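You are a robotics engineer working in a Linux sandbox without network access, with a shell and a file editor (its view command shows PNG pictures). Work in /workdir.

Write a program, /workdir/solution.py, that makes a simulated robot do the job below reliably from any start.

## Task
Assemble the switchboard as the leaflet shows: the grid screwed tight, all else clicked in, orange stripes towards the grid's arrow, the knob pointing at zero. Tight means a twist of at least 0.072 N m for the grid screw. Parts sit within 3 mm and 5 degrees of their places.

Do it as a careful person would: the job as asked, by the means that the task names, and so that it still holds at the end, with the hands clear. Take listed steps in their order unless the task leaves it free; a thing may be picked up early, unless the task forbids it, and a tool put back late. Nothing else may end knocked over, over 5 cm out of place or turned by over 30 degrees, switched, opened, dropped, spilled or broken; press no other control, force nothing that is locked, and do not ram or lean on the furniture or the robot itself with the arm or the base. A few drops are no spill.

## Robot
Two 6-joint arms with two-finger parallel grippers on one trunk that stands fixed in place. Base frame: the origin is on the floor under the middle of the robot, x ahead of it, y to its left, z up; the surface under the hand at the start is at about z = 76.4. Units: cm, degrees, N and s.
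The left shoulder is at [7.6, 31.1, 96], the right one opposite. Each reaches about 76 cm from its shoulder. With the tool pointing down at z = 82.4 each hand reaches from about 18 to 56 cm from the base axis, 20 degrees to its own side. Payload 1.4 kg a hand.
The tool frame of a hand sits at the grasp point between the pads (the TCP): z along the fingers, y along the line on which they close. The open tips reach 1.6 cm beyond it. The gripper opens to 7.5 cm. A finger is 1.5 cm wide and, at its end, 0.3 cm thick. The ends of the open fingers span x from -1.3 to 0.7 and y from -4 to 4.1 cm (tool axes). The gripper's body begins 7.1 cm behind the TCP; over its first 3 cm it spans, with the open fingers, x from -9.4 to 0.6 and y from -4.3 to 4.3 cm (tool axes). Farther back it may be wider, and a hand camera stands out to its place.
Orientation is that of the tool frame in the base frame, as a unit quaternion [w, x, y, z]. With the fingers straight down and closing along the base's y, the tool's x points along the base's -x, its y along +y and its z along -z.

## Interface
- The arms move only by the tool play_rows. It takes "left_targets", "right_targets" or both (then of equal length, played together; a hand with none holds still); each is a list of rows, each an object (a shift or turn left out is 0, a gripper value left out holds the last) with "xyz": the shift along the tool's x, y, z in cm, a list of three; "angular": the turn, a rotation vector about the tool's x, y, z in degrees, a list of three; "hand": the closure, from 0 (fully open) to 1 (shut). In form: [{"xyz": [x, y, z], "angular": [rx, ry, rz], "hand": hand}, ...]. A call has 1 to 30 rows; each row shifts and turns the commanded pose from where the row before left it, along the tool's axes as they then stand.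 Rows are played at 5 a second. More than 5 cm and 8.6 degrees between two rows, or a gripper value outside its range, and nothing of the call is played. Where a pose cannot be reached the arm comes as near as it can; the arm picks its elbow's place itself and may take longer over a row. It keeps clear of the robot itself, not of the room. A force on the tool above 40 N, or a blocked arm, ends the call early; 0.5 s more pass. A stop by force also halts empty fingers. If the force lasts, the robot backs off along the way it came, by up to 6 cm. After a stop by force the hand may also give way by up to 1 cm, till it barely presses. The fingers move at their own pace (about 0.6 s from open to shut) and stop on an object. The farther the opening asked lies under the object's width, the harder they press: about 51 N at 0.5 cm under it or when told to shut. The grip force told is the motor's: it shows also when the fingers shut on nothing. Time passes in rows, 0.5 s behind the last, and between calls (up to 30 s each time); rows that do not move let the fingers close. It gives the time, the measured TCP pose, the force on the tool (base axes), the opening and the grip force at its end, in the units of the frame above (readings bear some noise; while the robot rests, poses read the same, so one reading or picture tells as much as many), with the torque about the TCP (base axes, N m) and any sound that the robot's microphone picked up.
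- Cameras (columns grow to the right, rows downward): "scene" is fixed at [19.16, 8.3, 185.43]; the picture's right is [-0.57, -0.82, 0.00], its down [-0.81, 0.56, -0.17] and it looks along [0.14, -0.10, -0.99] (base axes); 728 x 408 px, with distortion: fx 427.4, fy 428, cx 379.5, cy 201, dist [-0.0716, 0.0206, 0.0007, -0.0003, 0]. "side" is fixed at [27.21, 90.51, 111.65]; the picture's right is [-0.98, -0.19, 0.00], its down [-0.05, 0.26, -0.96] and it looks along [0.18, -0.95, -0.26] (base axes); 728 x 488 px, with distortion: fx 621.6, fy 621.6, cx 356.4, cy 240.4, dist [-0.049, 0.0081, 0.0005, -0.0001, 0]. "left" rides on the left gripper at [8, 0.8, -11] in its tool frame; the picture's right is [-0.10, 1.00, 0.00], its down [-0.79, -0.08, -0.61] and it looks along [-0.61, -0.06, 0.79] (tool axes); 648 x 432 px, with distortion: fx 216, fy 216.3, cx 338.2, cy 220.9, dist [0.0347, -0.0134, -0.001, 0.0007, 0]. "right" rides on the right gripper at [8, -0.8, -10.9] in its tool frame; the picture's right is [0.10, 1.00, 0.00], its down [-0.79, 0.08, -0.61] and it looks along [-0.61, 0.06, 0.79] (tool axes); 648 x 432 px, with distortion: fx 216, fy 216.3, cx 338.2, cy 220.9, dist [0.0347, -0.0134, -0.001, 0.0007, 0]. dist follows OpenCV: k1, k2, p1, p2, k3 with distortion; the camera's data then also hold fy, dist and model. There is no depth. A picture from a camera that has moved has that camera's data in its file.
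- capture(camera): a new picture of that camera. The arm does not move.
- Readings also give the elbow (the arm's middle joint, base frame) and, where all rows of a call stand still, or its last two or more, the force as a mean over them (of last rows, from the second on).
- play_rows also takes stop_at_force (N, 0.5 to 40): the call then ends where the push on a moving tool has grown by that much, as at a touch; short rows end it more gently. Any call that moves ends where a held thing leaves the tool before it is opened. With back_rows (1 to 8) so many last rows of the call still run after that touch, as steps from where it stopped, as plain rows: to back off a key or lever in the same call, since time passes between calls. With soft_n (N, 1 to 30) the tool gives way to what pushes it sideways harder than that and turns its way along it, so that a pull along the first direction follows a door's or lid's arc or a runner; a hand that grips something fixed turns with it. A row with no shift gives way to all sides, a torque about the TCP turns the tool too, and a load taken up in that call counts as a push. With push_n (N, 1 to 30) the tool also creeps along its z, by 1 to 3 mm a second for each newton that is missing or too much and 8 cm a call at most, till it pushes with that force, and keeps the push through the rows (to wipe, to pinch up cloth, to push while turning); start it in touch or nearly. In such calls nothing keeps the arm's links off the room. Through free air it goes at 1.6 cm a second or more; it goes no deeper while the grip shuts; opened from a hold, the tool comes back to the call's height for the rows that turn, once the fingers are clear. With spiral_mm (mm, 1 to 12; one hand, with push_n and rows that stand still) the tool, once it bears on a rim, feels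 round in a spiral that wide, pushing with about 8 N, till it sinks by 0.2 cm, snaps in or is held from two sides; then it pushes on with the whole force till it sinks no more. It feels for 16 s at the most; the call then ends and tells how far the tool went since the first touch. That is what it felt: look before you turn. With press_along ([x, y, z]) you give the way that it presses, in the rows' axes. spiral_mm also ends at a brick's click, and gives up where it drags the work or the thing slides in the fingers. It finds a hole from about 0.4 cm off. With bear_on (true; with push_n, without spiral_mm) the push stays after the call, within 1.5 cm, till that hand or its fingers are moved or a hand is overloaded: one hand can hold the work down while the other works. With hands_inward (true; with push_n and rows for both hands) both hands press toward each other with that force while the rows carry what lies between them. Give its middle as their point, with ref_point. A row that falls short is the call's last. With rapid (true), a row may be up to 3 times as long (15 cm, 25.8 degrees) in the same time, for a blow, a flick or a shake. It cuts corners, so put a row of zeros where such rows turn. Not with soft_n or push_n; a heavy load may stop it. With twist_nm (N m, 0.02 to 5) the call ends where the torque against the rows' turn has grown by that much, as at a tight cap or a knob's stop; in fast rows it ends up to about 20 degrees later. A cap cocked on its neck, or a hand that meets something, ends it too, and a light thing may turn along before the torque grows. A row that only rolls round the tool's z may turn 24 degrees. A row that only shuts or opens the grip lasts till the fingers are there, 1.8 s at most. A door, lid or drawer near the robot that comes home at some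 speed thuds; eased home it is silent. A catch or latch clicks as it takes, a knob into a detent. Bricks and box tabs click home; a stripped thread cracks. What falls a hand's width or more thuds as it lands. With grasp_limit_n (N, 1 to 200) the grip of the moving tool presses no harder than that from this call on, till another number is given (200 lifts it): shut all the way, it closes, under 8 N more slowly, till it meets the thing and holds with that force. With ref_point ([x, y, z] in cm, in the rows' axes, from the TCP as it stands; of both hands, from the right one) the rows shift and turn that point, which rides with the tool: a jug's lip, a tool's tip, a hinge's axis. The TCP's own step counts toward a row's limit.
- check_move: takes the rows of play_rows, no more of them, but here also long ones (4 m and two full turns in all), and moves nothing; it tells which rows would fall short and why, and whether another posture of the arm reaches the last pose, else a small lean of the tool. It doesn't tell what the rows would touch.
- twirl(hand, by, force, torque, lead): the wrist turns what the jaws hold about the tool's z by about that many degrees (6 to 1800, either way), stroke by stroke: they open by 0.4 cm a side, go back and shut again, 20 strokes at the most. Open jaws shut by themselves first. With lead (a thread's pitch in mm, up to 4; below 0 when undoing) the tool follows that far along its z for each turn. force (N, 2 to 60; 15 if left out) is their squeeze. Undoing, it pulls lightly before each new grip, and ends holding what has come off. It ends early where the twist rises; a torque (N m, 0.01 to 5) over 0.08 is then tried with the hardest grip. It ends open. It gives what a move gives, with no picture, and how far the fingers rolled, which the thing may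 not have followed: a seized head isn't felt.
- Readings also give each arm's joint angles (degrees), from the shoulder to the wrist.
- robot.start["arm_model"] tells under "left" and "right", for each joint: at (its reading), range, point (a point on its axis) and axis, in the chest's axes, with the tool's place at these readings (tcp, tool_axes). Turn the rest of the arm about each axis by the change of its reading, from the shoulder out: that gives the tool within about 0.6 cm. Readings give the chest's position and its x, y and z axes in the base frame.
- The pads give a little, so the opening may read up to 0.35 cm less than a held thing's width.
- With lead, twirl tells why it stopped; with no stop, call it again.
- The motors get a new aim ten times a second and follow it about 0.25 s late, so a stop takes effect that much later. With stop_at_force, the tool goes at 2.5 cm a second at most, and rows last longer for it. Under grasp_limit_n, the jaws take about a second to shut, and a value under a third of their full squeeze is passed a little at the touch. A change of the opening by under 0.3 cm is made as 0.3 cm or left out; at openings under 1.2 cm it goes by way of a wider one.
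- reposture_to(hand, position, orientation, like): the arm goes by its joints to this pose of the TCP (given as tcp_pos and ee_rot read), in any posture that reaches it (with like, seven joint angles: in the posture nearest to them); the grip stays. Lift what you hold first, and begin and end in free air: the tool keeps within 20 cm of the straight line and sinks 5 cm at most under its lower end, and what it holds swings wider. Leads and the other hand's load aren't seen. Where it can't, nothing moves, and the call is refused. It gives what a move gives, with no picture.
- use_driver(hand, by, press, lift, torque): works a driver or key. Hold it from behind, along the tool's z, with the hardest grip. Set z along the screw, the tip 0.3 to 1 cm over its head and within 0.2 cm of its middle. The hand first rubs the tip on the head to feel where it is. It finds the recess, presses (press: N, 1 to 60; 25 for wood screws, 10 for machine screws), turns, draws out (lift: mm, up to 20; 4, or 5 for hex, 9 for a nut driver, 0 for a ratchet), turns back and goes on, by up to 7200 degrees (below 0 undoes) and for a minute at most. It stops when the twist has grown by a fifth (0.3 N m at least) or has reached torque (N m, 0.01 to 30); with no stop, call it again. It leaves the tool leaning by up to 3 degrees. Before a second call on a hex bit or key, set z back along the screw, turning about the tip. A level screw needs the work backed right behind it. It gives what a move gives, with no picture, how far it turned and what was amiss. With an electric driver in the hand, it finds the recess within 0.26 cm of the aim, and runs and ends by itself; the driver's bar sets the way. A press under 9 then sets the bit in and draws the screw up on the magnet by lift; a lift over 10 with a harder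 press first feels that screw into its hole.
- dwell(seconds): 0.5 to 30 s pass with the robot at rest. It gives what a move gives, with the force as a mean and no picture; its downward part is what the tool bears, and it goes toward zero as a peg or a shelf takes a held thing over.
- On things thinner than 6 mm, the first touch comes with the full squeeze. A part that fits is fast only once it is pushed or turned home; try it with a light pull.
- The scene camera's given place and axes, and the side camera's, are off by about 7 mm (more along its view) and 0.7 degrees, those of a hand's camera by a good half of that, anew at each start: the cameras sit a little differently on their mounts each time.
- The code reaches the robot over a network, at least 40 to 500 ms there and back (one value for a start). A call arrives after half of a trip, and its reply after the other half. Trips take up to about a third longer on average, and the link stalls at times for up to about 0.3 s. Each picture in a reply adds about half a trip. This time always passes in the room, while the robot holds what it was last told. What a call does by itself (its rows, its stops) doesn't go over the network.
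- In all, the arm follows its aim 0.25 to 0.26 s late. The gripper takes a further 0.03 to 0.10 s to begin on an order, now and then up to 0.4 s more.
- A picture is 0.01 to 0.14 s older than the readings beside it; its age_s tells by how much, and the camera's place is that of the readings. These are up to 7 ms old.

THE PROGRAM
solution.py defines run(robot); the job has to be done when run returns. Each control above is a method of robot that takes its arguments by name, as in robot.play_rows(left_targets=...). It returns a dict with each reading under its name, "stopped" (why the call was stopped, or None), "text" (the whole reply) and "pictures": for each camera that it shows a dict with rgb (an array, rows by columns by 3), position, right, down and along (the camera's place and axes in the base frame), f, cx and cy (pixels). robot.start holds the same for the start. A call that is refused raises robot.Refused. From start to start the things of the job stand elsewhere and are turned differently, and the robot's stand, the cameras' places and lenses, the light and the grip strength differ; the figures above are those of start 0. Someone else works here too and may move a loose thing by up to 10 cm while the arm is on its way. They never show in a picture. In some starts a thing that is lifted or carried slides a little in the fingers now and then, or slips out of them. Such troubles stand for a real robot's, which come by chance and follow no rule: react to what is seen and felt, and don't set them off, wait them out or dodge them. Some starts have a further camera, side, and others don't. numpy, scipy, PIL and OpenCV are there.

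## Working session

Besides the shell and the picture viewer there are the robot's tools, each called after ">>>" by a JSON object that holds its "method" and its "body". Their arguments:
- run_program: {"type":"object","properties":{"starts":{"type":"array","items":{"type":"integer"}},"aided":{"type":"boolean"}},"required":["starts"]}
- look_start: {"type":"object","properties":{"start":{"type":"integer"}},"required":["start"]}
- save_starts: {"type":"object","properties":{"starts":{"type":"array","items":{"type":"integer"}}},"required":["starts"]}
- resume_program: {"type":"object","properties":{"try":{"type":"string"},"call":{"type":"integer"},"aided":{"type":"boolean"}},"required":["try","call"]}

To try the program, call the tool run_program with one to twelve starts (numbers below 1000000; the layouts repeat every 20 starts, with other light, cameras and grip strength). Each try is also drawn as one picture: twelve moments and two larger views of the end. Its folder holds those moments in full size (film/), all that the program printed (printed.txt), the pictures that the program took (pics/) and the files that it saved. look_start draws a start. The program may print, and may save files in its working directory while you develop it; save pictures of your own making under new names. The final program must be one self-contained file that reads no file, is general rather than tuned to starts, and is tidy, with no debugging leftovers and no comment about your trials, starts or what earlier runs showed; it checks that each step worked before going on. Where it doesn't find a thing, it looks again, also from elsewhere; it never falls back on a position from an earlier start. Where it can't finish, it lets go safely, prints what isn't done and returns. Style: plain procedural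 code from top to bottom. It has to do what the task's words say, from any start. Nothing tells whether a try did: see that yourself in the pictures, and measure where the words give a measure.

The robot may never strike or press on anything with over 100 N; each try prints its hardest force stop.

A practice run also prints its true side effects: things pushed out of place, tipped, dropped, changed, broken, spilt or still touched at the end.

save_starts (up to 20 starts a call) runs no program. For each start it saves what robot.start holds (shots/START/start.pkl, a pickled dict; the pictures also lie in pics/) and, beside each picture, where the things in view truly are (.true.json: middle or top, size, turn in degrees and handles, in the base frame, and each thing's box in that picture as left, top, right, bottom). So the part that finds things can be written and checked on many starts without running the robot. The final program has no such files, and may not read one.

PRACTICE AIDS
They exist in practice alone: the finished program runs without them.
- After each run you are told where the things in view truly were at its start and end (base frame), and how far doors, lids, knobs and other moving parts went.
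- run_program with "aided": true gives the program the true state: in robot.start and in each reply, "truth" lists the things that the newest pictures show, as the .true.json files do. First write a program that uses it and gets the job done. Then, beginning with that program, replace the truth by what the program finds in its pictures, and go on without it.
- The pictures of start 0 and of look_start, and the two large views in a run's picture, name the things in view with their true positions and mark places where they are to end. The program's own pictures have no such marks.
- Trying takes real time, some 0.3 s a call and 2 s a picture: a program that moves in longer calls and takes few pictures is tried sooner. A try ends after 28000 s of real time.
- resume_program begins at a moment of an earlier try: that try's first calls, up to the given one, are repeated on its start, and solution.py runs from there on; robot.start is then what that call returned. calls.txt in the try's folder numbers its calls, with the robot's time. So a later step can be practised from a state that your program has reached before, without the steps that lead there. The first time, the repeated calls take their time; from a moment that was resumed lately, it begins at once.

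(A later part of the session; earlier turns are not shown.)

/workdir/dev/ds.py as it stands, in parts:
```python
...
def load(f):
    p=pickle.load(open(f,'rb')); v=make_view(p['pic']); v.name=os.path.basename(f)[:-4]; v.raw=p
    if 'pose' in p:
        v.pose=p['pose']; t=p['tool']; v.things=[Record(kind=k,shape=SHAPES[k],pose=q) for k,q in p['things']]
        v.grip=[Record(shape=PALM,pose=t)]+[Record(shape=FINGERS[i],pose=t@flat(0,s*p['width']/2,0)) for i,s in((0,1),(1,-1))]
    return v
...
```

```bash
cd /workdir; cat src/h_find.py
```

```text
# ---------------------------------------------------------------- telling from colours what lies where
# A tone is a paint as it looks on a top face (even index) or on a side face (odd index).

TO_TONE = np.array([[1 / 3, 1 / 3, 1 / 3], [1, -1, 0], [0, 1, -1]])
TONES = (COLOURS @ TO_TONE.T)[:, None] + [(0, 0, 0), (-0.42, 0.07, 0.08)]
TONE_LEEWAYS = np.hypot(LEEWAYS[:, None], [(0, 0, 0), (0.045, 0.2, 0.25)])
TONES[PAINT["steel"]], TONE_LEEWAYS[PAINT["steel"]] = TONES[PAINT["steel"], 0] + (0, 0.02, 0.02), LEEWAYS[PAINT["steel"]]
TONES, TONE_LEEWAYS = TONES.reshape(-1, 3).astype(np.float32), TONE_LEEWAYS.reshape(-1, 3).astype(np.float32)
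STEEL = 2 * PAINT["steel"]


def tone_of(paint, normal):
    return 2 * paint + (normal[..., 2] < 0.55)


def spots_of(rows, columns):
    return np.stack(np.meshgrid(columns, rows), -1).reshape(-1, 2)


def balance(view):
    """Take out the camera's colour cast and the uneven light, by what the board and the cloth look like."""
    rows, columns = (np.arange(4, size, 9) for size in view.rgb.shape[:2])
    paint = cast(view.robot + scenery(), view.pose[:3, 3], sight_lines(view, spots_of(rows, columns)))[2]
    off = (np.log(view.rgb[np.ix_(rows, columns)].reshape(-1, 3) + 6) - COLOURS[paint]) @ TO_TONE.T
    grounds = [some for some in (paint == PAINT["wood"], paint == PAINT["cloth"]) if some.sum() > 40]
    if not grounds:
        return
    usual = np.mean([np.median(off[some], axis=0) for some in grounds], axis=0)
    plain = np.any(grounds, axis=0) & (np.abs(off - usual) < (0.8, 0.08, 0.1)).all(1)
    sums = cv2.GaussianBlur(np.c_[plain * (off - usual)[:, 0], plain].reshape(len(rows), -1, 2), (0, 0), 4.5)
    light = cv2.resize(sums[..., 0] / (sums[..., 1] + 0.02), view.rgb.shape[1::-1])[..., None]
    view.rgb = np.maximum((view.rgb + 6) * np.exp(-light - inv(TO_TONE) @ usual) - 6, 0).astype(np.float32)


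def long_runs(mask, length):
    """The part of a mask that holds straight runs of this length."""
    mask, runs = cv2.dilate(np.uint8(mask), np.ones((2, 2), np.uint8)), np.zeros(mask.shape, np.uint8)
    for angle in np.radians(range(0, 180, 6)):
        line, (x, y) = np.zeros((length, length), np.uint8), np.rint(length // 2 * np.r_[np.cos(angle), np.sin(angle)])
        cv2.line(line, (int(length // 2 - x), int(length // 2 - y)), (int(length // 2 + x), int(length // 2 + y)), 1)
        runs |= cv2.dilate(cv2.erode(mask, line, borderValue=0), line[::-1, ::-1])
    return cv2.dilate(runs, np.ones((5, 5), np.uint8)) > 0


def steel_evidence(light, red, green, surfaces, in_box, plain):
    """How much each pixel looks like a screw: grey against wood and cloth, a bright spot against the dark grid,
    and elsewhere as the plain evidence says."""
    near = np.ones((5, 5), np.uint8)
    ground, cloth, dark = (cv2.erode(np.uint8(np.isin(surfaces, [PAINT[name] for name in names])), near) > 0
                           for names in (("wood", "cloth"), ("cloth",), ("black", "brass", "hole")))
    pink = red - 0.31 * green
    bare = np.float32(cloth & (pink > 0.07) & (pink < 0.17))
    sums = cv2.GaussianBlur(np.dstack([bare * (pink - 0.096), bare]), (0, 0), 7)
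    pink -= cloth * np.maximum(sums[..., 0] / (sums[..., 1] + 0.02), 0)
    grey = np.clip((0.052 - pink) / 0.022, -2, 2) - cloth * np.clip((green - 0.1) / 0.02, 0, 4)
    spot = cv2.morphologyEx(cv2.morphologyEx(light, cv2.MORPH_CLOSE, near), cv2.MORPH_TOPHAT, np.ones((21, 21), np.uint8))
    shine = np.clip(np.minimum((spot - 0.27) / 0.08, grey + 1.5), -2, 2)
    steel = np.select([ground, dark & in_box], [grey, shine], np.minimum(0.5 * plain, 0.4))
    return np.minimum(steel, (light - 3.5) / 0.1)


def evidence(view, bodies, window=None, stride=1, tones=range(len(TONES))):
    """For each tone and pixel: how much better the tone explains the pixel than the bodies known to be there."""
    size, bodies = np.array(view.rgb.shape[1::-1]), view.robot + bodies
    low, high = (np.zeros(2, int), size) if window is None else np.clip(np.rint(window).astype(int), 0, size)
    columns, rows = (np.arange(min(a, c - 2), max(b, min(a, c - 2) + 2), stride) for a, b, c in zip(low, high, size))
    rays = sight_lines(view, spots_of(rows, columns))
    rgb = cv2.GaussianBlur(view.rgb, (0, 0), 0.5 * stride)[np.ix_(rows, columns)] + 6
    light, red, green = np.moveaxis(np.log(rgb) @ TO_TONE.T.astype(np.float32), -1, 0)
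    depth, which, paint, normal = (each.reshape(light.shape + each.shape[1:]) for each in cast(bodies, view.pose[:3, 3], rays))
    grain = (1.2 * np.exp(-light)) ** 2

    def likeness(tone):
        (level, reddish, greenish), (hue, brighter, darker) = TONES[tone], TONE_LEEWAYS[tone]
        return np.exp(-0.5 * (((light - level) / np.where(light > level, brighter, darker)) ** 2
                              + ((red - reddish) ** 2 + 0.6 * (green - greenish) ** 2) / (hue ** 2 + grain)))

    known, near = tone_of(paint, normal), np.ones((1 + 2 * (2 // stride),) * 2, np.uint8)
    expected = 0.15 * np.float32(cv2.morphologyEx(np.uint8(paint), cv2.MORPH_GRADIENT, np.ones((3, 3), np.uint8)) > 0)
    for tone in np.unique(known):
        alike = likeness(tone)
        if tone == 2 * PAINT["cloth"]:
            alike = np.maximum(alike, 0.6 * likeness(2 * PAINT["leaf"]))
        expected = np.maximum(expected, alike * cv2.dilate(np.uint8(known == tone), near))
    free = cv2.dilate(np.uint8(np.isin(paint, (PAINT["other"], PAINT["paper"])) | (which < len(view.robot))), near) == 0
    gains = np.zeros((len(TONES),) + light.shape, np.float32)
    for tone in tones:
        gains[tone] = free * np.log((likeness(tone) + 0.08) / (expected + 0.08))
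    in_box = np.array([getattr(body, "kind", "") in ("box", "grid") for body in bodies])[which]
    steel = steel_evidence(light, red, green, paint, in_box, gains[STEEL])
    gains[STEEL:STEEL + 2] = free * steel * (~long_runs(steel > 0.5, 41) if stride == 1 else 1)
    return Record(view=view, low=np.array([columns[0], rows[0]]), stride=stride, gains=gains,
                  depth=np.float32(depth), rays=rays.reshape(light.shape + (3,)))


def window_round(view, point, radius):
    corners = project(view, point + radius * lattice((-1, 1), (-1, 1), (-0.7, 0.7)))
    return np.array([corners.min(0) - 3, corners.max(0) + 3])


def spread_directions(count):
    height, angle = np.linspace(-1, 1, 2 * count + 1)[1::2], np.arange(count) * np.pi * (3 - np.sqrt(5))
    return np.c_[np.sqrt(1 - height ** 2)[:, None] * np.c_[np.cos(angle), np.sin(angle)], height]


DIRECTIONS = spread_directions(120)


def skin_of(shape, count=700):
    """Points spread over a solid's surface, with their normals, areas and paints, and from where each one shows."""
    if hasattr(shape, "skin"):
        return shape.skin
    hulls, found = [ConvexHull(part.corners) for part in shape.pieces], []
    cell = sum(hull.area for hull in hulls) / count
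    for part, hull in zip(shape.pieces, hulls):
        triangles = hull.points[hull.simplices]
        areas = np.cumsum(norm(np.cross(triangles[:, 1] - triangles[:, 0], triangles[:, 2] - triangles[:, 0]), axis=1)) / 2
        index = np.arange(max(30, int(areas[-1] / cell)))
        at = np.searchsorted(areas, (index + 0.5) / len(index) * areas[-1])
        shares = (index[:, None] * (0.754878, 0.569840) + 0.5) % 1
        shares = np.where(shares.sum(1, keepdims=True) > 1, 1 - shares, shares)
        points = triangles[at, 0] + np.einsum("nk,nkj->nj", shares, triangles[at, 1:] - triangles[at, :1])
        found.append(np.c_[points, hull.equations[at, :3], np.full((len(at), 2), (areas[-1] / len(at), part.paint))])
    found, body = np.vstack(found), [Record(shape=shape, pose=np.eye(4))]
    outside = found[:, :3] + 0.015 * found[:, 3:6]
    shows = np.array([cast(body, 100 * way, outside - 100 * way)[0] > 1 for way in DIRECTIONS])
    keep = np.random.default_rng(0).permutation(np.flatnonzero(shows.any(0)))
    found = found[keep].astype(np.float32)
    shape.skin = Record(point=found[:, :3], normal=found[:, 3:6], area=found[:, 6], paint=found[:, 7].astype(int),
                        shows=shows[:, keep] | (DIRECTIONS @ found[:, 3:6].T < 0.1))
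    return shape.skin


def support(shape, frames, evidences, share=1.0):
    """For each pose of the solid: the evidence summed over the pixels that it would cover, and how many they are."""
    skin = skin_of(shape)
    some = slice(int(len(skin.point) * share))
    total, covered = np.zeros(len(frames)), np.zeros(len(frames))
    tone = 2 * skin.paint[some] + (frames[:, 2, :3].astype(np.float32) @ skin.normal[some].T < 0.55)
    for each in evidences:
        to_camera = (inv(each.view.pose) @ frames).astype(np.float32)
        local = np.swapaxes(to_camera[:, :3, :3] @ skin.point[some].T + to_camera[:, :3, 3:], 1, 2)
        eye = -np.einsum("nij,ni->nj", to_camera[:, :3, :3], to_camera[:, :3, 3])
        facing = np.maximum(eye @ skin.normal[some].T - (skin.normal * skin.point).sum(1)[some], 0)
        depth = np.maximum(local[..., 2], 2)
        column, row = np.moveaxis(np.rint((pixels(each.view, local) - each.low) / each.stride).astype(int), -1, 0)
        height, width = each.depth.shape
        inside = (column >= 0) & (column < width) & (row >= 0) & (row < height) & (depth > 2)
        at = np.where(inside, row * width + column, 0)
        shows = skin.shows[((eye - shape.middle) @ DIRECTIONS.T).argmax(1), some]
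        area = (inside & shows & (depth < each.depth.ravel()[at] + 0.4)) * facing * skin.area[some] / depth ** 3
        area *= each.view.focal.prod() / share
        total += (area * each.gains.ravel()[tone * (height * width) + at]).sum(1)
        covered += area.sum(1)
    return total, covered


# How each kind can lie: the turns from upright about its own x and y.
SIDES, ENDS, OVER = [(90, 0, 0), (-90, 0, 0)], [(0, 90, 0), (0, -90, 0)], [(180, 0, 0)]
RESTS = {kind: [turn(vector) for vector in [(0, 0, 0)] + others] for kinds, others in (
    (("box", "grid", "plate", "driver"), []),
    (("rocker", "indicator", "fuse", "socket", "regulator"), SIDES + OVER + ENDS),
    (("knob",), SIDES[:1] + OVER)) for kind in kinds}


def relief(bodies, centre, radius, cell, spread=1):
    """A function that tells how high the bodies reach at places round the centre, within so many cells."""
    steps, eye = np.arange(-radius, radius, cell), np.r_[centre[:2], 5000.0]
    depth = cast(bodies, eye, lattice(steps, steps, [TABLE_Z - eye[2]]))[0]
    heights = cv2.dilate((eye[2] + (TABLE_Z - eye[2]) * depth).reshape(len(steps), -1), np.ones((spread, spread)))

    def height_at(places):
        index = np.clip(np.rint((places[..., :2] - centre[:2] + radius) / cell).astype(int), 0, len(steps) - 1)
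        return heights[index[..., 0], index[..., 1]]

    return height_at


def laid_down(shape, middles, axes, height_at):
    """Poses of the solid with its middle over these places, let down till it touches."""
    feet = np.vstack([shape.corners[::1 + len(shape.corners) // 40], skin_of(shape).point[:40]]) - shape.middle
    feet = feet @ np.swapaxes(axes, 1, 2)
    heights = (height_at(middles[:, None, :2] + feet[..., :2]) - feet[..., 2]).max(1)
    return poses(np.c_[middles[:, :2], heights] - axes @ shape.middle, axes)


def rough_poses(body, seed, evidences, height_at):
    """Of many resting poses round the seed: the best upright one, and the best few with another rest or yaw."""
    shape, rests = body.shape, np.array(RESTS[body.kind])
    steps = shape.radius * (np.linspace(-0.45, 0.45, 4) if shape.radius < 6 else np.linspace(-0.7, 0.7, 12))
    rest, yaw, x, y = lattice(range(len(rests)), range(0, 360, 15), steps, steps).T
    axes, skin = turns(2, yaw) @ rests[rest.astype(int)], skin_of(shape)
    bulk = np.average(skin.point, axis=0, weights=skin.area) - shape.middle
    frames = laid_down(shape, seed[:2] + np.c_[x, y] - (axes @ bulk)[:, :2], axes, height_at)
    total, best = support(shape, frames, evidences, 0.2)[0], []
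    for allowed in (rest == 0, True, True, True)[:2 + len(rests) // 2]:
        at = np.where(allowed, total, -np.inf).argmax()
        best.append(frames[at])
        total[(rest == rest[at]) & ((np.abs(wrap(yaw - yaw[at])) < 50) | (body.kind == "knob"))] = -np.inf
    return best


def polish(body, frame, evidences, height_at, doubts, rounds=6, count=120, share=0.5):
    """Move a resting pose till it has the most support. Returns it, its support and the pixels covered."""
    shape, random = body.shape, np.random.default_rng(0)
    mean, spread, middle = np.zeros(6), np.diag(doubts), carry(frame, shape.middle)
    for _ in range(rounds):
        twists = mean + np.vstack([np.zeros(6), random.normal(size=(count, 6)) @ spread.T])
        axes = Rotation.from_rotvec(np.radians(twists[:, 3:])).as_matrix() @ frame[:3, :3]
        frames = laid_down(shape, middle + twists[:, :3], axes, height_at)
        frames[:, 2, 3] += twists[:, 2]
        total, covered = support(shape, frames, evidences, share)
        tilt = np.abs(axes[:, 2] @ np.array(RESTS[body.kind])[:, 2].T).max(1)
        order = np.argsort(covered.mean() * (twists[:, 2] ** 2 + 1.5 * (1 - tilt)) - total)
        best = twists[order[:count // 8]]
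        mean, spread = best.mean(0), root_of(0.8 * np.cov(best.T) + 0.25 * spread @ spread.T)
    total, covered = support(shape, frames[order[:1]], evidences)
    return Record(kind=body.kind, shape=shape, pose=frames[order[0]], total=total[0], covered=covered[0])


def best_poses(body, seed, evidences, height_at):
    """The best supported pose near the seed, and the upright one too if it is not far behind."""
    tilt = 0.3 if body.shape.radius > 6 else 6
    doubts = np.array([min(0.15 * body.shape.radius, 0.9)] * 2 + [0.1, tilt, tilt, 7])
    found = [polish(body, frame, evidences, height_at, doubts, 4, 64, 0.35)
             for frame in rough_poses(body, seed, evidences, height_at)]
    best = max(found, key=lambda each: each.total)
    kept = [best] + found[:1] * int(best.pose[2, 2] < 0.9 and found[0].total > 0.7 * best.total)
    return [polish(body, each.pose, evidences, height_at, 0.5 * doubts) for each in kept if each.total > 0]


def seeds_of(wanted, evidences, count):
    """The places where the most of the wanted bodies' paints shows unexplained."""
    radius = np.mean([body.shape.radius for body in wanted])
    paints = np.unique(np.concatenate([body.shape.paints for body in wanted]))
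    cell, corner = min(0.4, radius / 4), np.array([5.0, -75.0])
    heap, seen = np.zeros((2, int(88 / cell), int(150 / cell)), np.float32)
    for each in evidences:
        gain = each.gains[np.r_[2 * paints, 2 * paints + 1]].max(0)
        depth = np.minimum(each.depth, 200) + min(0.45 * radius, 1.6) / np.minimum(each.rays[..., 2], -0.2)
        cells = ((each.view.pose[:2, 3] + each.rays[..., :2] * depth[..., None] - corner) / cell).astype(int)
        near = depth < 45 if radius > 1 else depth * norm(each.rays, axis=-1) < 31
        good = (gain != 0) & near & ((cells >= 0) & (cells < heap.shape)).all(-1)
        np.add.at(heap, tuple(cells[good].T), np.maximum(gain[good] - 0.5, 0))
        np.add.at(seen, tuple(cells[good].T), 1)
    heap, seen = (cv2.GaussianBlur(each, (0, 0), 0.42 * radius / cell) for each in (heap, seen))
    heap, seeds = heap / (seen + (0.25 if radius > 1 else 5)), []
    while len(seeds) < count and heap.max() > 0.02:
        row, column = np.unravel_index(heap.argmax(), heap.shape)
        seeds.append(np.r_[corner + cell * (np.array([row, column]) + 0.5), BOARD_Z + 0.3 * min(radius, 4)])
        cv2.circle(heap, (int(column), int(row)), int(1.15 * radius / cell), 0, -1)
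    return seeds


def covered_by(body, each):
    """The pixels of an evidence that the body would cover, with its depth and tone at each."""
    rays, eye = each.rays.reshape(-1, 3), each.view.pose[:3, 3]
    near = np.flatnonzero(norm(np.cross(unit(rays), middle_of(body) - eye), axis=1) < body.shape.radius)
    depth, _, paint, normal = cast([body], eye, rays[near])
    met = depth < each.depth.ravel()[near] + 0.4
    return near[met], depth[met], tone_of(paint, normal)[met]


def exact_support(body, evidences):
    """Like support, but pixel by pixel, so that small markings tell."""
    total, covered = 0.0, 0
    for each in evidences:
        at, _, tone = covered_by(body, each)
        total += each.gains.reshape(len(TONES), -1)[tone, at].sum() * each.stride ** 2
        covered += len(at) * each.stride ** 2
    return total, covered


def explain(evidences, body):
    """What a body that has been found covers is no evidence for others."""
    for each in evidences:
        mask = np.zeros(each.depth.shape, np.uint8)
        mask.ravel()[covered_by(body, each)[0]] = 1
        each.gains[:, cv2.dilate(mask, np.ones((3, 3), np.uint8)) > 0] = 0


def fit_outline(body, views, others, doubts):
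    """Refine a body's pose from its edges in pictures whose cameras' poses are known. Returns the share found."""
    start, pivot, root, state = body.pose, middle_of(body), np.diag(doubts), np.zeros(6)
    marks = [(view, edge_points(view, [body], view.robot + others, 4)) for view in views]
    marks, found = [(view, each) for view, each in marks if len(each.body)], []
    for reach in (4, 3, 2) if marks else ():
        measured = []
        for view, each in marks:
            local, spots, across = place_marks(view, [body], each)
            measured.append(edge_responses(view, spots, across, each.step, reach)
                            + (mark_slopes(view, local, across, pivot) @ root,))
        state, _, found = best_move(*map(np.concatenate, zip(*measured)), state, reach / 3)
        body.pose = nudged(start, root @ state, pivot)
    return np.sum(found) / (len(found) + 3)


def pose_doubts(body):
    tilt = 0.3 if body.shape.radius > 6 else 7 if body.kind == "screw" else 3
    return np.array([0.2, 0.2, 0.08, tilt, tilt, max(tilt, 12 / body.shape.radius)])


VARIANTS = dict(grid=(180,), rocker=(180,), socket=(90, 180, 270), regulator=(90, 180, 270), knob=range(8, 360, 8))


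def turned_right(offer, evidences, others, height_at):
    """Of the poses that share the offer's outline, the one that its markings speak for."""
    views, variants = [each.view for each in evidences], []
    fit_outline(offer, views, others, pose_doubts(offer))
    frames = [offer.pose] + [nudged(offer.pose, np.r_[0, 0, 0, 180 * offer.pose[:3, 0]], middle_of(offer))] * (offer.kind == "knob")
    for frame, yaw in itertools.product(frames, (0, *VARIANTS.get(offer.kind, ()))):
        variant = Record(kind=offer.kind, shape=offer.shape, pose=frame @ flat(0, 0, 0, yaw))
        if offer.kind in ("rocker", "socket", "regulator"):
            variant = polish(offer, variant.pose, evidences, height_at, pose_doubts(offer) * (1.5, 1.5, 1, 1, 1, 1), 5, 80)
            fit_outline(variant, views, others, pose_doubts(offer))
        variant.total, variant.covered = exact_support(variant, evidences)
        variants.append(variant)
    best = max(variants, key=lambda variant: variant.total + 4 * variant.pose[2, 2] * np.sqrt(offer.covered) * (offer.kind == "knob"))
    best.share = fit_outline(best, views, others, pose_doubts(offer))
    return best


def screw_cover(middles, axes, sunk, eyes, rays, fat):
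    """How much of each pixel the screws would cover. Against wood they look slimmer than against black."""
    distance, sight = norm(middles - eyes, axis=1, keepdims=True), unit(middles - eyes)
    across = unit(np.cross(sight, axes + 1e-4))
    along = np.cross(across, sight)
    a, b = (np.float32(way * distance) @ rays.T for way in (along, across))
    sine, cosine = (np.abs(np.float32(way * axes).sum(1, keepdims=True)) for way in (along, sight))
    outside = []
    for radius, middle, half in ((0.35, 0.54, 0.19), (0.14, sunk / 2, 0.74 - sunk / 2)):
        flatness = np.maximum(cosine, 0.3)
        past = np.maximum(np.abs(a - middle * sine) - half * sine + radius * (flatness - cosine), 0) / flatness
        reach = np.hypot(past, b) + 1e-6
        outside.append((reach - radius) * reach / (np.hypot(past / flatness, b) + 1e-6))
    return 0.5 - 0.5 * np.tanh((np.minimum(*outside) - fat) * 175 / np.float32(distance))


def screw_frames(states):
    """Screws' poses about their middles, from the place, the height of the lowest point, the tilt and the yaw."""
    sine, cosine = np.abs(np.sin(np.radians(states[:, 3]))), np.cos(np.radians(states[:, 3]))
    rise = np.maximum(0.8 * cosine + 0.17 * sine, 0.4 * sine - np.minimum(0.4 * cosine, 0.8 * cosine))
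    return poses(states[:, :3] + np.outer(rise, UP), turns(2, states[:, 4]) @ turns(1, states[:, 3]))


def grey_patches(point, evidences, leeway):
    """For each picture: the camera's pose, the sight lines that pass near the point unhindered,
    and how steel-grey each looks."""
    patches = []
    for each in evidences:
        rays, gain = unit(each.rays.reshape(-1, 3)), each.gains[STEEL].ravel()
        line, free = point - each.view.pose[:3, 3], (each.depth * norm(each.rays, axis=-1)).ravel()
        near = (norm(np.cross(rays, line), axis=1) < 1.7) & (gain != 0) & (free > norm(line) - leeway)
        patches.append((each.view.pose, np.float32(rays[near]), 0.5 + gain[near] / 4))
    return patches


def screw_misfit(frames, shifts, patches, fat=0.0):
    """Cover less greyness, for screws' poses about their middles and two sideways shifts of each camera."""
    sunk = 0.65 * (frames[0, 2, 2] > 0.99 and frames[0, 2, 3] < BOARD_Z + 1)
    return np.hstack([screw_cover(frames[:, :3, 3], frames[:, :3, 2], sunk,
                                  camera[:3, 3] + shifts[:, 2 * k:2 * k + 2] @ camera[:3, :2].T, rays, fat) - grey
                      for k, (camera, rays, grey) in enumerate(patches)])


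def fit_screw(frames_of, start, patches, camera_doubt, fat=0.0):
    """Fit a screw whose pose follows from a few numbers, each in units of its doubt."""
    count, grey = len(start), np.concatenate([patch[2] for patch in patches])
    state = np.r_[start, np.zeros(2 * len(patches))]
    for _ in range(9):
        states = state + 0.02 * np.eye(len(state) + 1, len(state), -1)
        frames = frames_of(states[:, :count])
        miss = screw_misfit(frames, camera_doubt * states[:, count:], patches, fat) / 0.6
        slopes = (miss[1:] - miss[0]) / 0.02
        state = state - np.linalg.solve(slopes @ slopes.T + 1.5 * np.eye(len(state)), slopes @ miss[0] + state)
    shape, cover = SHAPES["screw"], 0.6 * miss[0] + grey
    totals = [4 * some.sum() for some in np.split(cover * (grey - 0.25), np.cumsum([len(patch[2]) for patch in patches]))]
    return Record(kind="screw", shape=shape, pose=frames[0] @ pose(-shape.middle), cost=miss[0] @ miss[0] + state @ state,
                  covered=cover.sum(), total=sum(totals), second=sorted(totals)[-2],
                  share=cover @ grey / (cover @ cover + (1 - cover) @ np.maximum(2 * grey - 1, 0) + 3))


def screw_at(seed, evidences, height_at):
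    """The screw that best fits the grey outlines near the seed: lying, on its head, leaning, or in the strip."""
    patches, steps, starts, found = grey_patches(seed, evidences, 1.2), np.linspace(-0.7, 0.7, 6), [], []
    for tilt, lowest, leeway in ((78, 0, 2), (180, 0, 2), (40, -0.6, 15), (115, 0.6, 15)):
        states = lattice(seed[0] + steps, seed[1] + steps, [0], [tilt], range(0, 360, 360 if tilt == 180 else 20))
        states[:, 2] = height_at(screw_frames(states) @ (0, 0, lowest, 1))
        misses = screw_misfit(screw_frames(states), np.zeros((1, 2 * len(patches))), patches)
        in_leaflet = gaps(screw_frames(states)[:, :3] @ (0, 0, -0.8, 1), scenery()[-1:]) < -0.25
        starts.append((states[((misses ** 2).sum(1) + 1e4 * in_leaflet).argmin()], (1, 1, 0.06, leeway, 50), 1 + leeway / 70))
    starts += [(np.r_[hole, 0, 0], (0.12, 0.12, 0.05, 1, 1), 0.7)
               for hole in carry(world.things[0].pose, STRIP_HOLES) if norm(hole - seed) < 1.3]
    for start, doubts, odds in starts:
        found.append(fit_screw(lambda states: screw_frames(start + states * doubts), np.zeros(5), patches, 0.06))
        found[-1].cost *= odds
    return min(found, key=lambda each: each.cost)


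def refit_screw(screw, view):
    """The screw as one more picture shows it. In the fingers it may have slid and tipped."""
    head, middle = carry(screw.pose, (0, 0, 1.4)), middle_of(screw)
    patches = grey_patches(middle, [evidence(view, scenery([screw]), window_round(view, middle, 2.4))], 0.55)
    held, tip_shows = screw.holder is not None, angle_between(screw.pose[:3, 2], view.pose[:3, 3] - head) > 20
    axes = np.diag((0.09, 0.09, 0.07, 1, 1, 4 * tip_shows))
    if held:
        axes = both_axes(tool_of(screw.holder)) * (0.1, 0.02, 0.1, 2 * tip_shows, 4 * tip_shows, 0.5 * tip_shows)

    def frames_of(states):
        twists = states @ axes.T
        spins = Rotation.from_rotvec(np.radians(twists[:, 3:])).as_matrix()
        return poses(head + twists[:, :3] + spins @ (middle - head), spins @ screw.pose[:3, :3])

    starts = lattice((0, -3, 3), [0], [0], [0], (0, -2, 2), [0])[:9 if held else 1]
    return min((fit_screw(frames_of, start, patches, 0.015, 0.075 * held) for start in starts), key=lambda each: each.cost)


def convincing(offer):
    """A find has to have the colours and some of the outline, or nearly all of the outline, which glare leaves alone."""
    coloured = offer.total > 0.25 * offer.covered + 3 * np.sqrt(offer.covered) + 5
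    return coloured and offer.share > (0.2 if offer.kind == "driver" else 0.35) or offer.share > 0.85 and offer.kind != "screw"


def offers_at(seed, wanted, evidences, bodies, hunches=()):
    """The best pose near the seed for each of the wanted kinds, from the pictures that show the most there.
    Hunches are bodies whose poses are tried as well."""
    probe = Record(shape=SHAPES["knob"], pose=pose(seed))
    near = [each for each in evidences if in_picture(each.view, carry(inv(each.view.pose), seed), -20)]
    near = sorted(near, key=lambda each: -np.count_nonzero(each.gains[STEEL].ravel()[covered_by(probe, each)[0]]))[:3]
    if not near:
        return []
    height_at = relief([body for body in bodies if body is not SHELF], seed,
                       2 + 1.8 * max(body.shape.radius for body in wanted), 0.2)
    if wanted[0].kind == "screw":
        return [offer for offer in [screw_at(seed, near, height_at)] if convincing(offer) and offer.second > 15]
    offers = [offer for body in {body.kind: body for body in wanted}.values()
              for offer in best_poses(body, seed, near, height_at) if offer.total > 0.2 * offer.covered]
    least = 0.5 * max((offer.total for offer in offers), default=0)
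    offers = [offer for offer in offers if offer.total > least]
    offers += [Record(kind=body.kind, shape=body.shape, pose=body.pose, covered=exact_support(body, near)[1]) for body in hunches]
    return [offer for offer in (turned_right(offer, near, bodies, height_at) for offer in offers) if convincing(offer)]


def search(wanted, evidences, bodies, seeds):
    """Where the wanted bodies lie, as pairs of a body and its find, shared out so as to have the most support."""
    sites = []
    for seed in seeds:
        for offer in offers_at(seed, wanted, evidences, bodies):
            same = [site for site in sites if norm(middle_of(site[0]) - middle_of(offer)) < max(0.75 * offer.shape.radius, 1)]
            same[0].append(offer) if same else sites.append([offer])
        if sum(max(offer.share for offer in site) > 0.7 for site in sites) >= len(wanted):
            break
    best = [[max((offer for offer in site if offer.kind == body.kind), key=worth, default=None) for site in sites]
            for body in wanted]
    table = np.array([[worth(offer) for offer in row] for row in best]).reshape(len(wanted), -1)
    return [(wanted[a], best[a][b]) for a, b in zip(*linear_sum_assignment(-table)) if best[a][b] is not None]


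def worth(offer):
    return 0 if offer is None else max(offer.total, 0.2 * offer.covered) * offer.share
```

```bash
cd /workdir; cat dev/pk.py; cat dev/t51.py; cat dev/t70.py; cat dev/t72.py
```

```text
# pk.py RUN START n n n  : tile logged looks with overlays (env S scale, C columns, CROP x0,y0,x1,y1, RAW=1)
from env import *
d=glob.glob(f'/workdir/runs/{sys.argv[1]}*start{sys.argv[2]}')[0]; ims=[]; s=float(os.environ.get('S',1))
for n in sys.argv[3:]:
    v=load_pk(f'{d}/p{int(n):03d}.pk'); hb=[Record(shape=PALM,pose=v.d["tool"])]+[Record(shape=f,pose=v.d['tool']@flat(0,sd*v.d['width']/2,0)) for f,sd in zip(FINGERS,(1,-1))]
    im=draw(v,[] if os.environ.get('RAW') else v.bodies,hb,s) if not os.environ.get('RAW') else cv2.resize((255*(np.clip(v.rgb[...,::-1],0,255)/255)**.75).astype('u1'),None,fx=s,fy=s,interpolation=cv2.INTER_CUBIC)
    if os.environ.get('CROP'): a,b,c,e=(int(int(x)*s) for x in os.environ['CROP'].split(',')); im=im[b:e,a:c]
    ims.append(label(im,n))
tile(ims,int(os.environ.get('C',2)))
# t51.py RUN START n.. : replay refine from the state before each picture
from env import *
import env
np.set_printoptions(suppress=True,precision=2,linewidth=200)
def replay(f):
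    v=load_pk(f); b=pickle.loads(v.d['before']); world.__dict__.update(b['world']); world.things=[]
    for t in b['things']: world.things.append(Thing(**t,shape=SHAPES[t['kind']]))
    for t in world.things:
        t.host=None if t.host is None else world.things[t.host]; t.holder=None if t.holder is None else [h for h in world.hands if h.name==t.holder][0]
    for h in world.hands: h.held=([t for t in world.things if t.holder is h]+[None])[0]
    v.hand=[h for h in world.hands if h.name==v.d['hand']][0]; v.width=v.hand.width; v.robot=robot_bodies(v.hand); v.pose=tool_of(v.hand)@mount_of(v.hand)
    return v
if __name__=='__main__':
  for n in sys.argv[3:]:
    v=replay(f'/workdir/runs/{sys.argv[1]}_start{sys.argv[2]}/p{int(n):03d}.pk'); e=v.hand.error.copy(); p=v.pose; t0=time.time()
    refine(v); print(n,' '.join(f'{t.kind[:3]}:{c}/{s:.1f}' for t,(c,s) in v.shares.items() if c>8),twist_between(p,v.pose),(v.hand.error-e)[:6],'%.1fs'%(time.time()-t0))
# t70.py RUN START KIND n n : replay inspect (n = first of the two pictures)
from t51 import *
d=f'/workdir/runs/{sys.argv[1]}_start{sys.argv[2]}'
def views_of(d,ns):
    views=[]
    for n in ns:
        v=replay(f'{d}/p{int(n):03d}.pk'); v.pose=v.d['pose']; balance(v); views.append(v)
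    for t in world.things: t.duds=[]
    return views,world.things[pickle.loads(views[0].d['before'])['ignore'][0]]
if __name__=='__main__':
  for n in sys.argv[3:]:
    views,thing=views_of(d,(int(n),int(n)+1)); it=iter(views); env.look_at=lambda *a,**k:next(it)
    old=env.offers_at
    def oa(seed,*a):
        r=old(seed,*a); print('  seed',seed[:2].round(1),[(o.kind[:3],middle_of(o).round(1).tolist(),round(angle_between(o.pose[:3,2],UP)),round(o.total),round(o.covered),round(o.share,2)) for o in r]); return r
    env.offers_at=oa; print(n,thing.kind,middle_of(thing),[t['centre'] for t in views[0].d['truth'] if NAMES.get(t['name'])==thing.kind]); print('  ->',env.inspect(thing)); env.offers_at=old
# protrusion of held screws at line-up
from t51 import *
import re
for s in (22,5,6,7,10,11,12,13,14,16,17,18):
    L=open(f'/workdir/runs/040_start{s}/log.txt').read().split('\n'); inscrew=False
    for i,l in enumerate(L):
        if l.endswith('FIT screw'): inscrew=True
        if 'FIT screw ->' in l: inscrew=False
        m=re.search(r'\. p(\d+) ',l)
        if m: last=int(m.group(1))
        if inscrew and 'line_up True' in l:
            v=replay(f'/workdir/runs/040_start{s}/p{last:03d}.pk'); h=v.hand; sc=h.held; tool=tool_of(h); G=things_of('grid')[0]
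            pts,berth=hand_points(h,h.width); P=carry(tool,pts); low=(P[:,2]-berth).min()
            # drop till the hand meets something
            drops=np.arange(0,2,.02); c=clearance(h,np.array([shifted(tool,-d*UP) for d in drops]),h.width,obstacles(sc)); k=np.argmax(c<0)
            tip=carry(inv(G.pose),sc.pose[:3,3])
            nxt=[x.split()[-1] for x in L[i+1:i+3] if 'press' in x]
            print(s,last,'protr %.2f'%(low-sc.pose[2,3]),'h at hand contact %.2f'%(tip[2]+.2-drops[k]),'head in tool',carry(inv(tool)@sc.pose,(0,0,1.4)),'tool x in grid',(inv(G.pose)@tool)[:2,0],'y %.0f'%tip[1],nxt)
```

```bash
cd /workdir; grep -n -E "seek|inspect|FIT|\. p" runs/043_start36/log.txt | sed -n '1,75p' | cut -c1-150 | grep -v -E "\. p[0-9]+ [lr] *$" | head -50; grep -E "^ *[0-9]+ c30[0-9] .*\. p" runs/043_start29/log.txt
```

```text
14:   51 c37   seek grid plate driver knob rocker rocker rocker rocker indicator fuse socket regulator
20:   67 c48   seek -> True
33:   67 c48   seek screw screw
37:  101 c52   seek -> True
41:  101 c52   FIT grid
44:  113 c57     inspect True grid[45.0, 14.0, 78.8] yaw 4 tilt 0  TRUE d[-0.27 -0.03  0.04] yaw 4 tilt 0
48:  129 c67       . p29 l gri:622/0.9 
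50:  132 c69         . p30 l gri:605/0.8 
51:  135 c72         . p31 l gri:601/0.7 
58:  152 c81   FIT grid -> True cpu 48
60:  152 c81   FIT screw
63:  162 c85     inspect True screw[47.0, -9.6, 78.0] yaw 65 tilt 39  TRUE d[  9.05 -11.36  -0.37] yaw 154 tilt 78
73:  219 c102    inspect True screw[44.5, -9.3, 79.5] yaw 85 tilt 79  TRUE d[  7.88 -14.21  -1.89] yaw -41 tilt 78
83:  265 c110    inspect False screw[44.5, -9.3, 79.5] yaw 85 tilt 79  TRUE d[  7.89 -14.18  -1.89] yaw -41 tilt 78
84:  265 c110    seek screw
87:  271 c114    seek -> True
91:  284 c118    inspect False screw[37.9, -17.2, 78.2] yaw -156 tilt 83  TRUE d[14.55 -6.29 -0.6 ] yaw -41 tilt 78
92:  284 c118    seek screw
95:  291 c122    seek -> True
99:  300 c126    inspect True screw[47.1, -1.3, 78.1] yaw -71 tilt 114  TRUE d[  8.89 -19.66  -0.42] yaw 154 tilt 78
105:  334 c130    inspect False screw[47.1, -1.3, 78.1] yaw -71 tilt 114  TRUE d[  8.89 -19.58  -0.42] yaw 154 tilt 78
106:  334 c130    seek screw
109:  341 c134    seek -> True
113:  350 c138    inspect True screw[46.7, -1.6, 79.6] yaw 51 tilt 80  TRUE d[  9.27 -19.39  -1.98] yaw 154 tilt 78
115:  361 c140      . p57 r gri:61/0.3 MISSED grid 
122:  373 c152    inspect True screw[46.6, -1.8, 79.8] yaw -2 tilt 78  TRUE d[  9.44 -19.12  -2.2 ] yaw 154 tilt 78
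  514 c302      . p76 r  
  522 c305      . p77 r  
  531 c307      . p78 r  
  533 c309      . p79 r  
```

```bash
cd /workdir; sed -n '33,40p' runs/043_start36/log.txt | cut -c1-170; cd dev; ls ../runs/043_start36/*.pk | sed -n '19,27p' | xargs -n1 basename | tr '\n' ' '; RAW=1 C=2 python3 pk.py 043 36 21 22 23 24
```

```text
   67 c48   seek screw screw
   98 c50     afresh board [ 0.21  0.13 -0.    0.01 -0.   -0.37] 88/0.86
   98 c50     . p23 r  
  101 c52     . p24 r  
  101 c52   seek -> True
  101 c52      screw[46.8, -9.5, 77.7] yaw 70 tilt 76  TRUE d[  9.12 -11.4   -0.07] yaw 155 tilt 78
  101 c52      screw[52.4, -23.6, 77.6] yaw -6 tilt 77  TRUE d[0.   0.14 0.01] yaw -41 tilt 78
  101 c52   == state 52grid
p027.pk p028.pk p029.pk p030.pk p031.pk p032.pk p033.pk p034.pk p035.pk 
```

View /workdir/v/t.png

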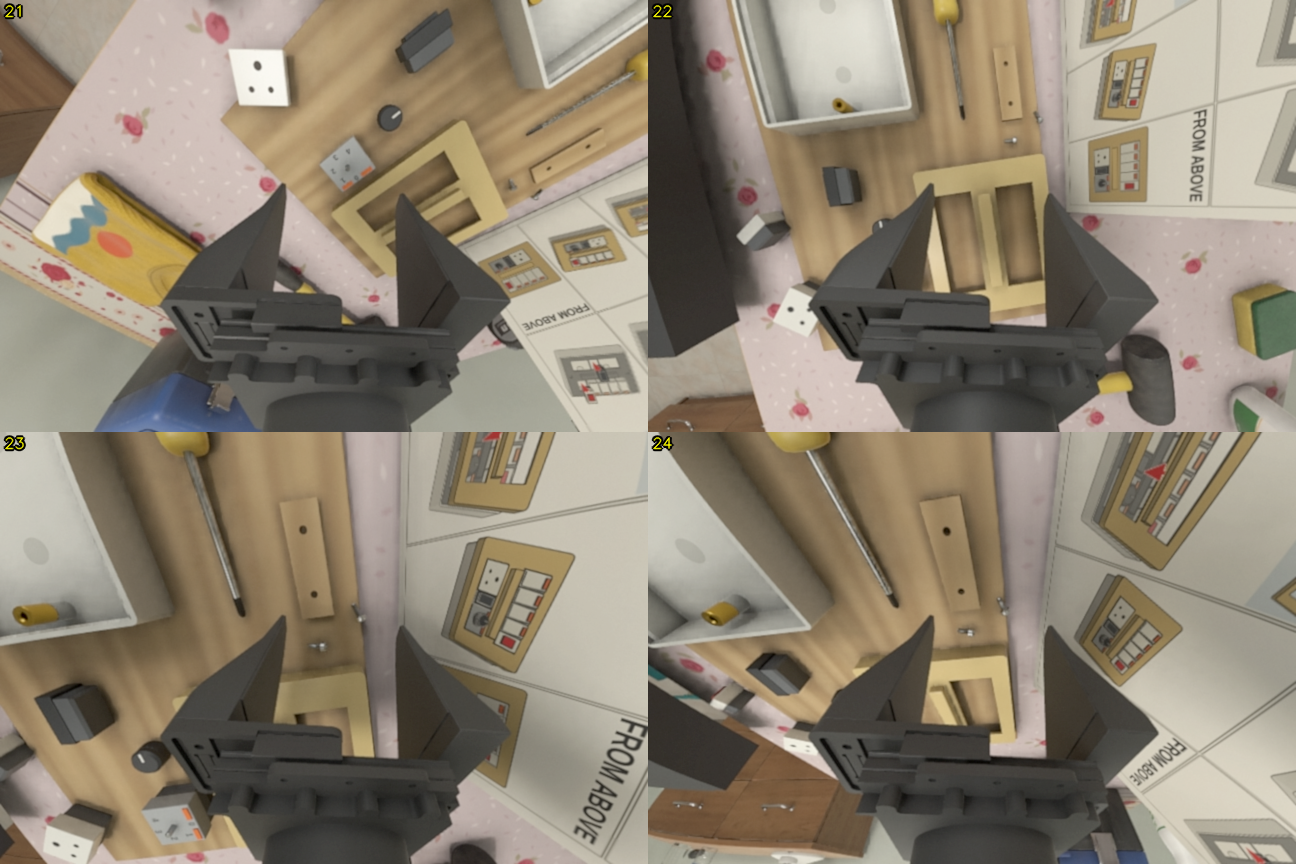

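```bash
cd /workdir; sed -n '20,32p' runs/043_start36/log.txt | cut -c1-150 | grep driver; grep -n "driver=" -A3 src/b_models.py; cd dev; S=1.5 CROP=100,0,450,260 C=2 python3 pk.py 043 36 23 24 33 34
```

```text
   67 c48      driver[45.8, -10.7, 78.9] yaw 3 tilt 1 
74:        driver=solid(*[piece([(x, y, 1.55 + z) for y, radius in ends for x, z in circle(0, 0, radius, 10)], paint)
75-                       for paint, *ends in (("yellow", (10.1, 1.2), (8.4, 1.6)), ("black", (8.4, 1.6), (4.8, 1.6), (2.3, 1.2)),
76-                                            ("yellow", (2.3, 1.2), (0.1, 1.1)), ("steel", (0.1, 0.26), (-8.8, 0.26)),
77-                                            ("black", (-8.8, 0.26), (-10.0, 0.26)))]),
```

View /workdir/v/t.png

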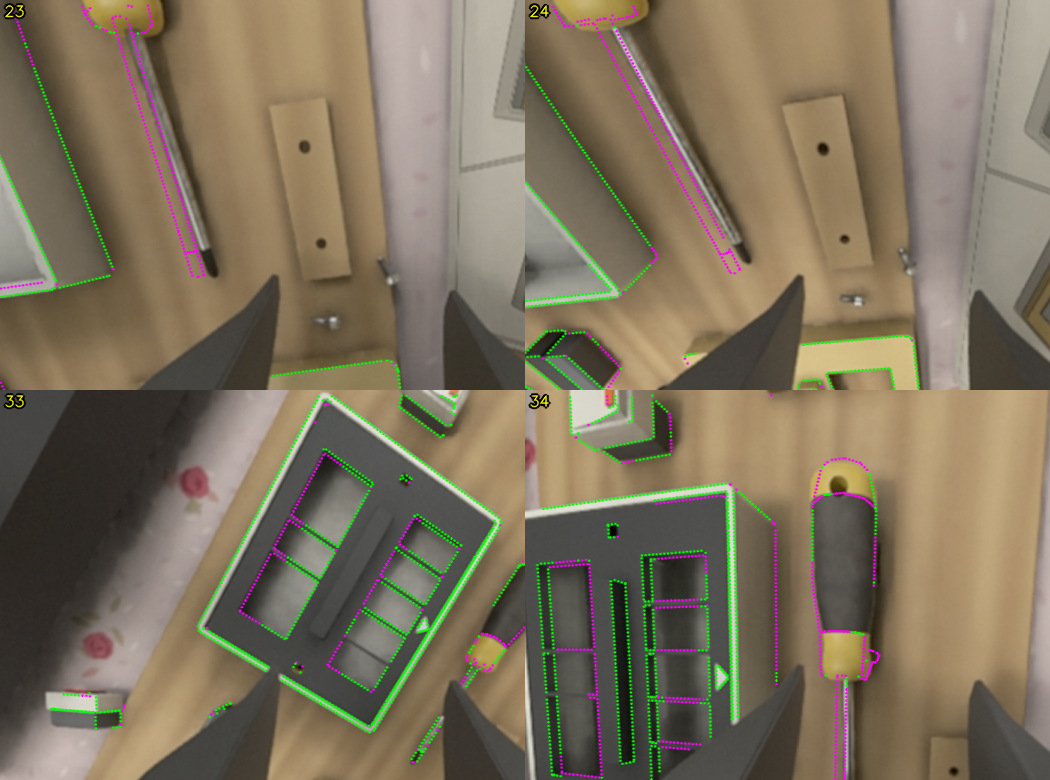

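```bash
cd /workdir; W=150 L=22 X=afresh ./sec 040 11 screw 2; echo; W=150 L=16 X=afresh ./sec 040 13 screw 2; echo; W=150 L=9 X=afresh ./sec 040 16 screw 2
```

```text
c107 FIT screw
c109 . p41 l pla:85/0.0 MISSED plate 
c111 . p42 l pla:225/0.0 roc:39/0.4 MISSED plate 
c111 inspect True screw[53.7, -5.5, 77.6] yaw -172 tilt 80 TRUE d[1.71 6.03 -0.] yaw -150 tilt 78
c111 plan right HOME cost 2.6 tilt 44 hold 36 w0.8 open 2.4 pad [0.52 1.42] away [0. 0. 3.5]
c114 . p43 r box:45/0.0 pla:307/0.0 MISSED box plate 
c114 refit 0.00 cov 0 [0. 0. 0. 0. 0. 0.]
c117 . p44 r boa:124/0.0 pla:306/0.0 MISSED board plate ALL OFF
c119 . p45 r boa:124/0.0 pla:285/0.0 MISSED board plate ALL OFF
c119 refit 0.31 cov 70 [0.05 -0.05 0.09 -0. -0.08 -0.]
c119 sight FAILED screw None
c120 take False w 2.41 g 0.0 moved [0. -0. 0. 0. 0. -0.] TRUE d[1.71 6.03 -0.] yaw -150 tilt 78
c122 . p46 r pla:266/0.0 MISSED plate 
c124 . p47 r pla:338/0.0 MISSED plate 
c124 inspect True screw[55.4, 0.8, 77.6] yaw -4 tilt 78 TRUE d[-0.01 -0.26 0.06] yaw -150 tilt 78
c124 plan right stage cost 6.6 tilt 34 hold 112 w0.8 open 2.4 pad [0.52 1.42] away [0. 0. 3.5] rest [47.32 -5.24 77.46] 78
c126 . p48 r pla:134/0.0 MISSED plate 
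c126 refit 0.77 cov 128 [0.22 -0.11 0.16 0.04 0.12 -2.36]
c128 . p49 r pla:129/0.0 MISSED plate 
c128 refit 0.75 cov 79 [0.04 -0.02 0.05 0.03 0.17 -0.87]
c133 take True w 0.76 g 51.1 slip [-0.16 0. -0.16 0. -0.37 0.] TRUE d[-0.24 0.04 -0.02] yaw -149 tilt 78
c135 . p50 r pla:229/0.0 MISSED plate 

c123 FIT screw
c125 . p42 r gri:88/0.4 MISSED grid 
c127 inspect True screw[57.1, -5.2, 78.1] yaw -103 tilt 35 TRUE d[6.03 3.11 0.08] yaw 1 tilt 0
c127 plan right HOME cost 1.3 tilt 35 hold 0 w0.8 open 2.4 pad [0.1 1.08] away [0. 0. 3.5]
c129 refit 0.02 cov 3 [-0.1 -0. -0.02 0.01 -0.01 -0.12]
c131 refit 0.02 cov 2 [-0.13 0. -0.03 0. -0. -0.03]
c137 take False w 2.4 g 0.0 moved [0. -0. -0. 0. -0. 0.] TRUE d[6.01 3.12 0.09] yaw 1 tilt 0
c139 . p46 r gri:313/0.4 
c141 inspect True screw[57.7, 3.0, 78.1] yaw -5 tilt 23 TRUE d[5.4 -5.05 0.07] yaw 1 tilt 0
c141 plan NONE
c145 inspect True screw[58.5, 13.4, 77.7] yaw 87 tilt 76 TRUE d[-14.36 -2.68 3.37] yaw 31 tilt 0
c145 plan left stage cost 12.1 tilt 20 hold 56 w0.3 open 1.2 pad [0.52 1.42] away [0. 0. 3.5] rest [36.09 17.08 77.47] 78
c148 refit 0.39 cov 13 [-0.08 0.03 -0.05 -0.01 0. 0.09]
c150 refit 0.36 cov 14 [0.15 0. 0.09 -0.17 -0.03 2.2]
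c155 take False w 0.0 g 40.0 moved [1.21 0.74 0.61 -0.21 -0.11 80.11] TRUE d[-15.15 -3.08 2.76] yaw 31 tilt 0
c155 seek screw

c133 FIT screw
c138 inspect True screw[52.6, -23.6, 77.6] yaw -2 tilt 75 TRUE d[-0.27 -0.21 0.12] yaw -42 tilt 78
c138 plan right stage cost 5.5 tilt 17 hold 92 w0.8 open 2.4 pad [0.15 1.35] away [0. 0. 3.5] rest [41.71 0.73 77.45] 78
c140 refit 0.42 cov 114 [0.04 -0.04 -0.03 -0.01 -0.26 0.55]
c140 sight FAILED screw None
c141 take False w 2.38 g 0.0 moved [0. -0. 0. -0. -0. -0.] TRUE d[-0.28 -0.2 0.12] yaw -42 tilt 78
c145 inspect True screw[52.6, -23.6, 77.6] yaw -3 tilt 75 TRUE d[-0.21 -0.19 0.1] yaw -42 tilt 78
c145 plan right stage cost 5.7 tilt 21 hold 96 w0.8 open 2.4 pad [0.15 1.35] away [0. 0. 3.5] rest [41.71 0.73 77.45] 78
c147 refit 0.67 cov 119 [0.05 -0.02 -0.01 -0.03 -0.1 1.4]
```

```bash
cd /workdir; cat > dev/t91.py <<'E'
import json,glob,numpy as np
for s in range(20):
    T={}
    for f in glob.glob(f'/workdir/shots/{s}/pics/*.true.json')+glob.glob(f'/workdir/shots/{s+20}/pics/*.true.json')[:0]:
        d=json.load(open(f)); d=d if isinstance(d,list) else d.get('things',d)
        for t in d: T[(t['name'],tuple(np.round(t['centre'],0)))]=t
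    if s==0: print(sorted({k[0] for k in T}))
    print(s,[(t['centre'],t['tilt']) for k,t in T.items() if 'screw' in k[0] and 'driver' not in k[0]],[(t['centre'],t['yaw']) for k,t in T.items() if 'driver' in k[0]])
E
python3 dev/t91.py
```

```text
['black fuse module', 'face plate', 'fan regulator module', 'grid screw', 'module grid', 'red indicator module', 'regulator knob', 'right tool box catch', 'rocker switch module', 'surface box', 'three-pin module', 'yellow t-shirt']
0 [([63.5, 2.2, 78.1], 0), ([63.5, -2.2, 78.1], 0)] []
1 [([63.3, 3.8, 76.7], 78), ([58.5, -2.2, 78.1], 0)] [([52.5, 7.0, 78.8], -90.0)]
2 [([63.1, -16.0, 78.1], 0), ([63.2, -20.4, 78.1], 0)] [([57.0, -11.4, 78.8], -88.0)]
3 [([58.5, -2.8, 78.1], 0), ([62.7, -11.0, 77.2], 180)] [([52.5, 1.9, 78.8], -90.0)]
4 [([53.9, 2.7, 78.1], 0), ([53.9, -1.7, 78.1], 0)] [([47.8, 7.4, 78.8], -89.0)]
5 [([58.7, -14.8, 77.6], 78), ([58.5, -22.2, 78.1], 0)] [([52.5, -13.1, 78.8], -90.0)]
6 [([62.8, -2.3, 76.7], 78), ([63.1, -5.7, 77.2], 180)] [([52.5, 1.9, 78.8], -90.0)]
7 [([58.5, 2.2, 78.1], 0), ([58.5, -2.2, 78.1], 0)] [([52.5, 6.9, 78.8], -90.0)]
8 [([63.0, -14.7, 77.2], 180), ([63.8, -21.9, 77.1], 113)] [([52.5, -13.1, 78.8], -90.0)]
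9 [([67.3, -4.6, 77.2], 30), ([63.5, -7.2, 78.1], 0)] [([57.5, 1.9, 78.8], -90.0)]
10 [([63.7, -19.5, 77.1], 108), ([61.7, -26.9, 77.6], 78)] [([52.5, -13.1, 78.8], -90.0)]
11 [([53.5, 2.2, 78.1], 0), ([55.9, 0.8, 77.6], 78)] [([47.5, 6.9, 78.8], -90.0)]
12 [([61.5, -6.1, 77.7], 77), ([58.8, -13.8, 78.1], 0)] [([52.8, -4.7, 78.8], -90.0)]
13 [] [([57.5, 1.9, 78.8], -90.0)]
14 [([58.5, -2.8, 78.1], 0), ([58.5, -7.2, 78.1], 0)] [([52.5, 1.9, 78.8], -90.0)]
15 [([71.7, -17.4, 77.6], 78), ([67.9, -26.5, 77.6], 78)] [([62.5, -13.1, 78.8], -90.0)]
16 [([55.8, -21.6, 77.6], 78), ([52.2, -24.1, 77.6], 78)] [([46.0, -11.0, 78.8], -86.0)]
17 [([56.8, -9.8, 78.1], 0), ([56.9, -14.2, 78.1], 0)] [([50.8, -5.2, 78.8], -89.0)]
18 [] [([47.5, -8.1, 78.8], -90.0)]
19 [([56.4, 3.6, 77.2], 180), ([57.7, -1.9, 76.7], 78)] [([46.2, 8.0, 78.8], -88.0)]
```

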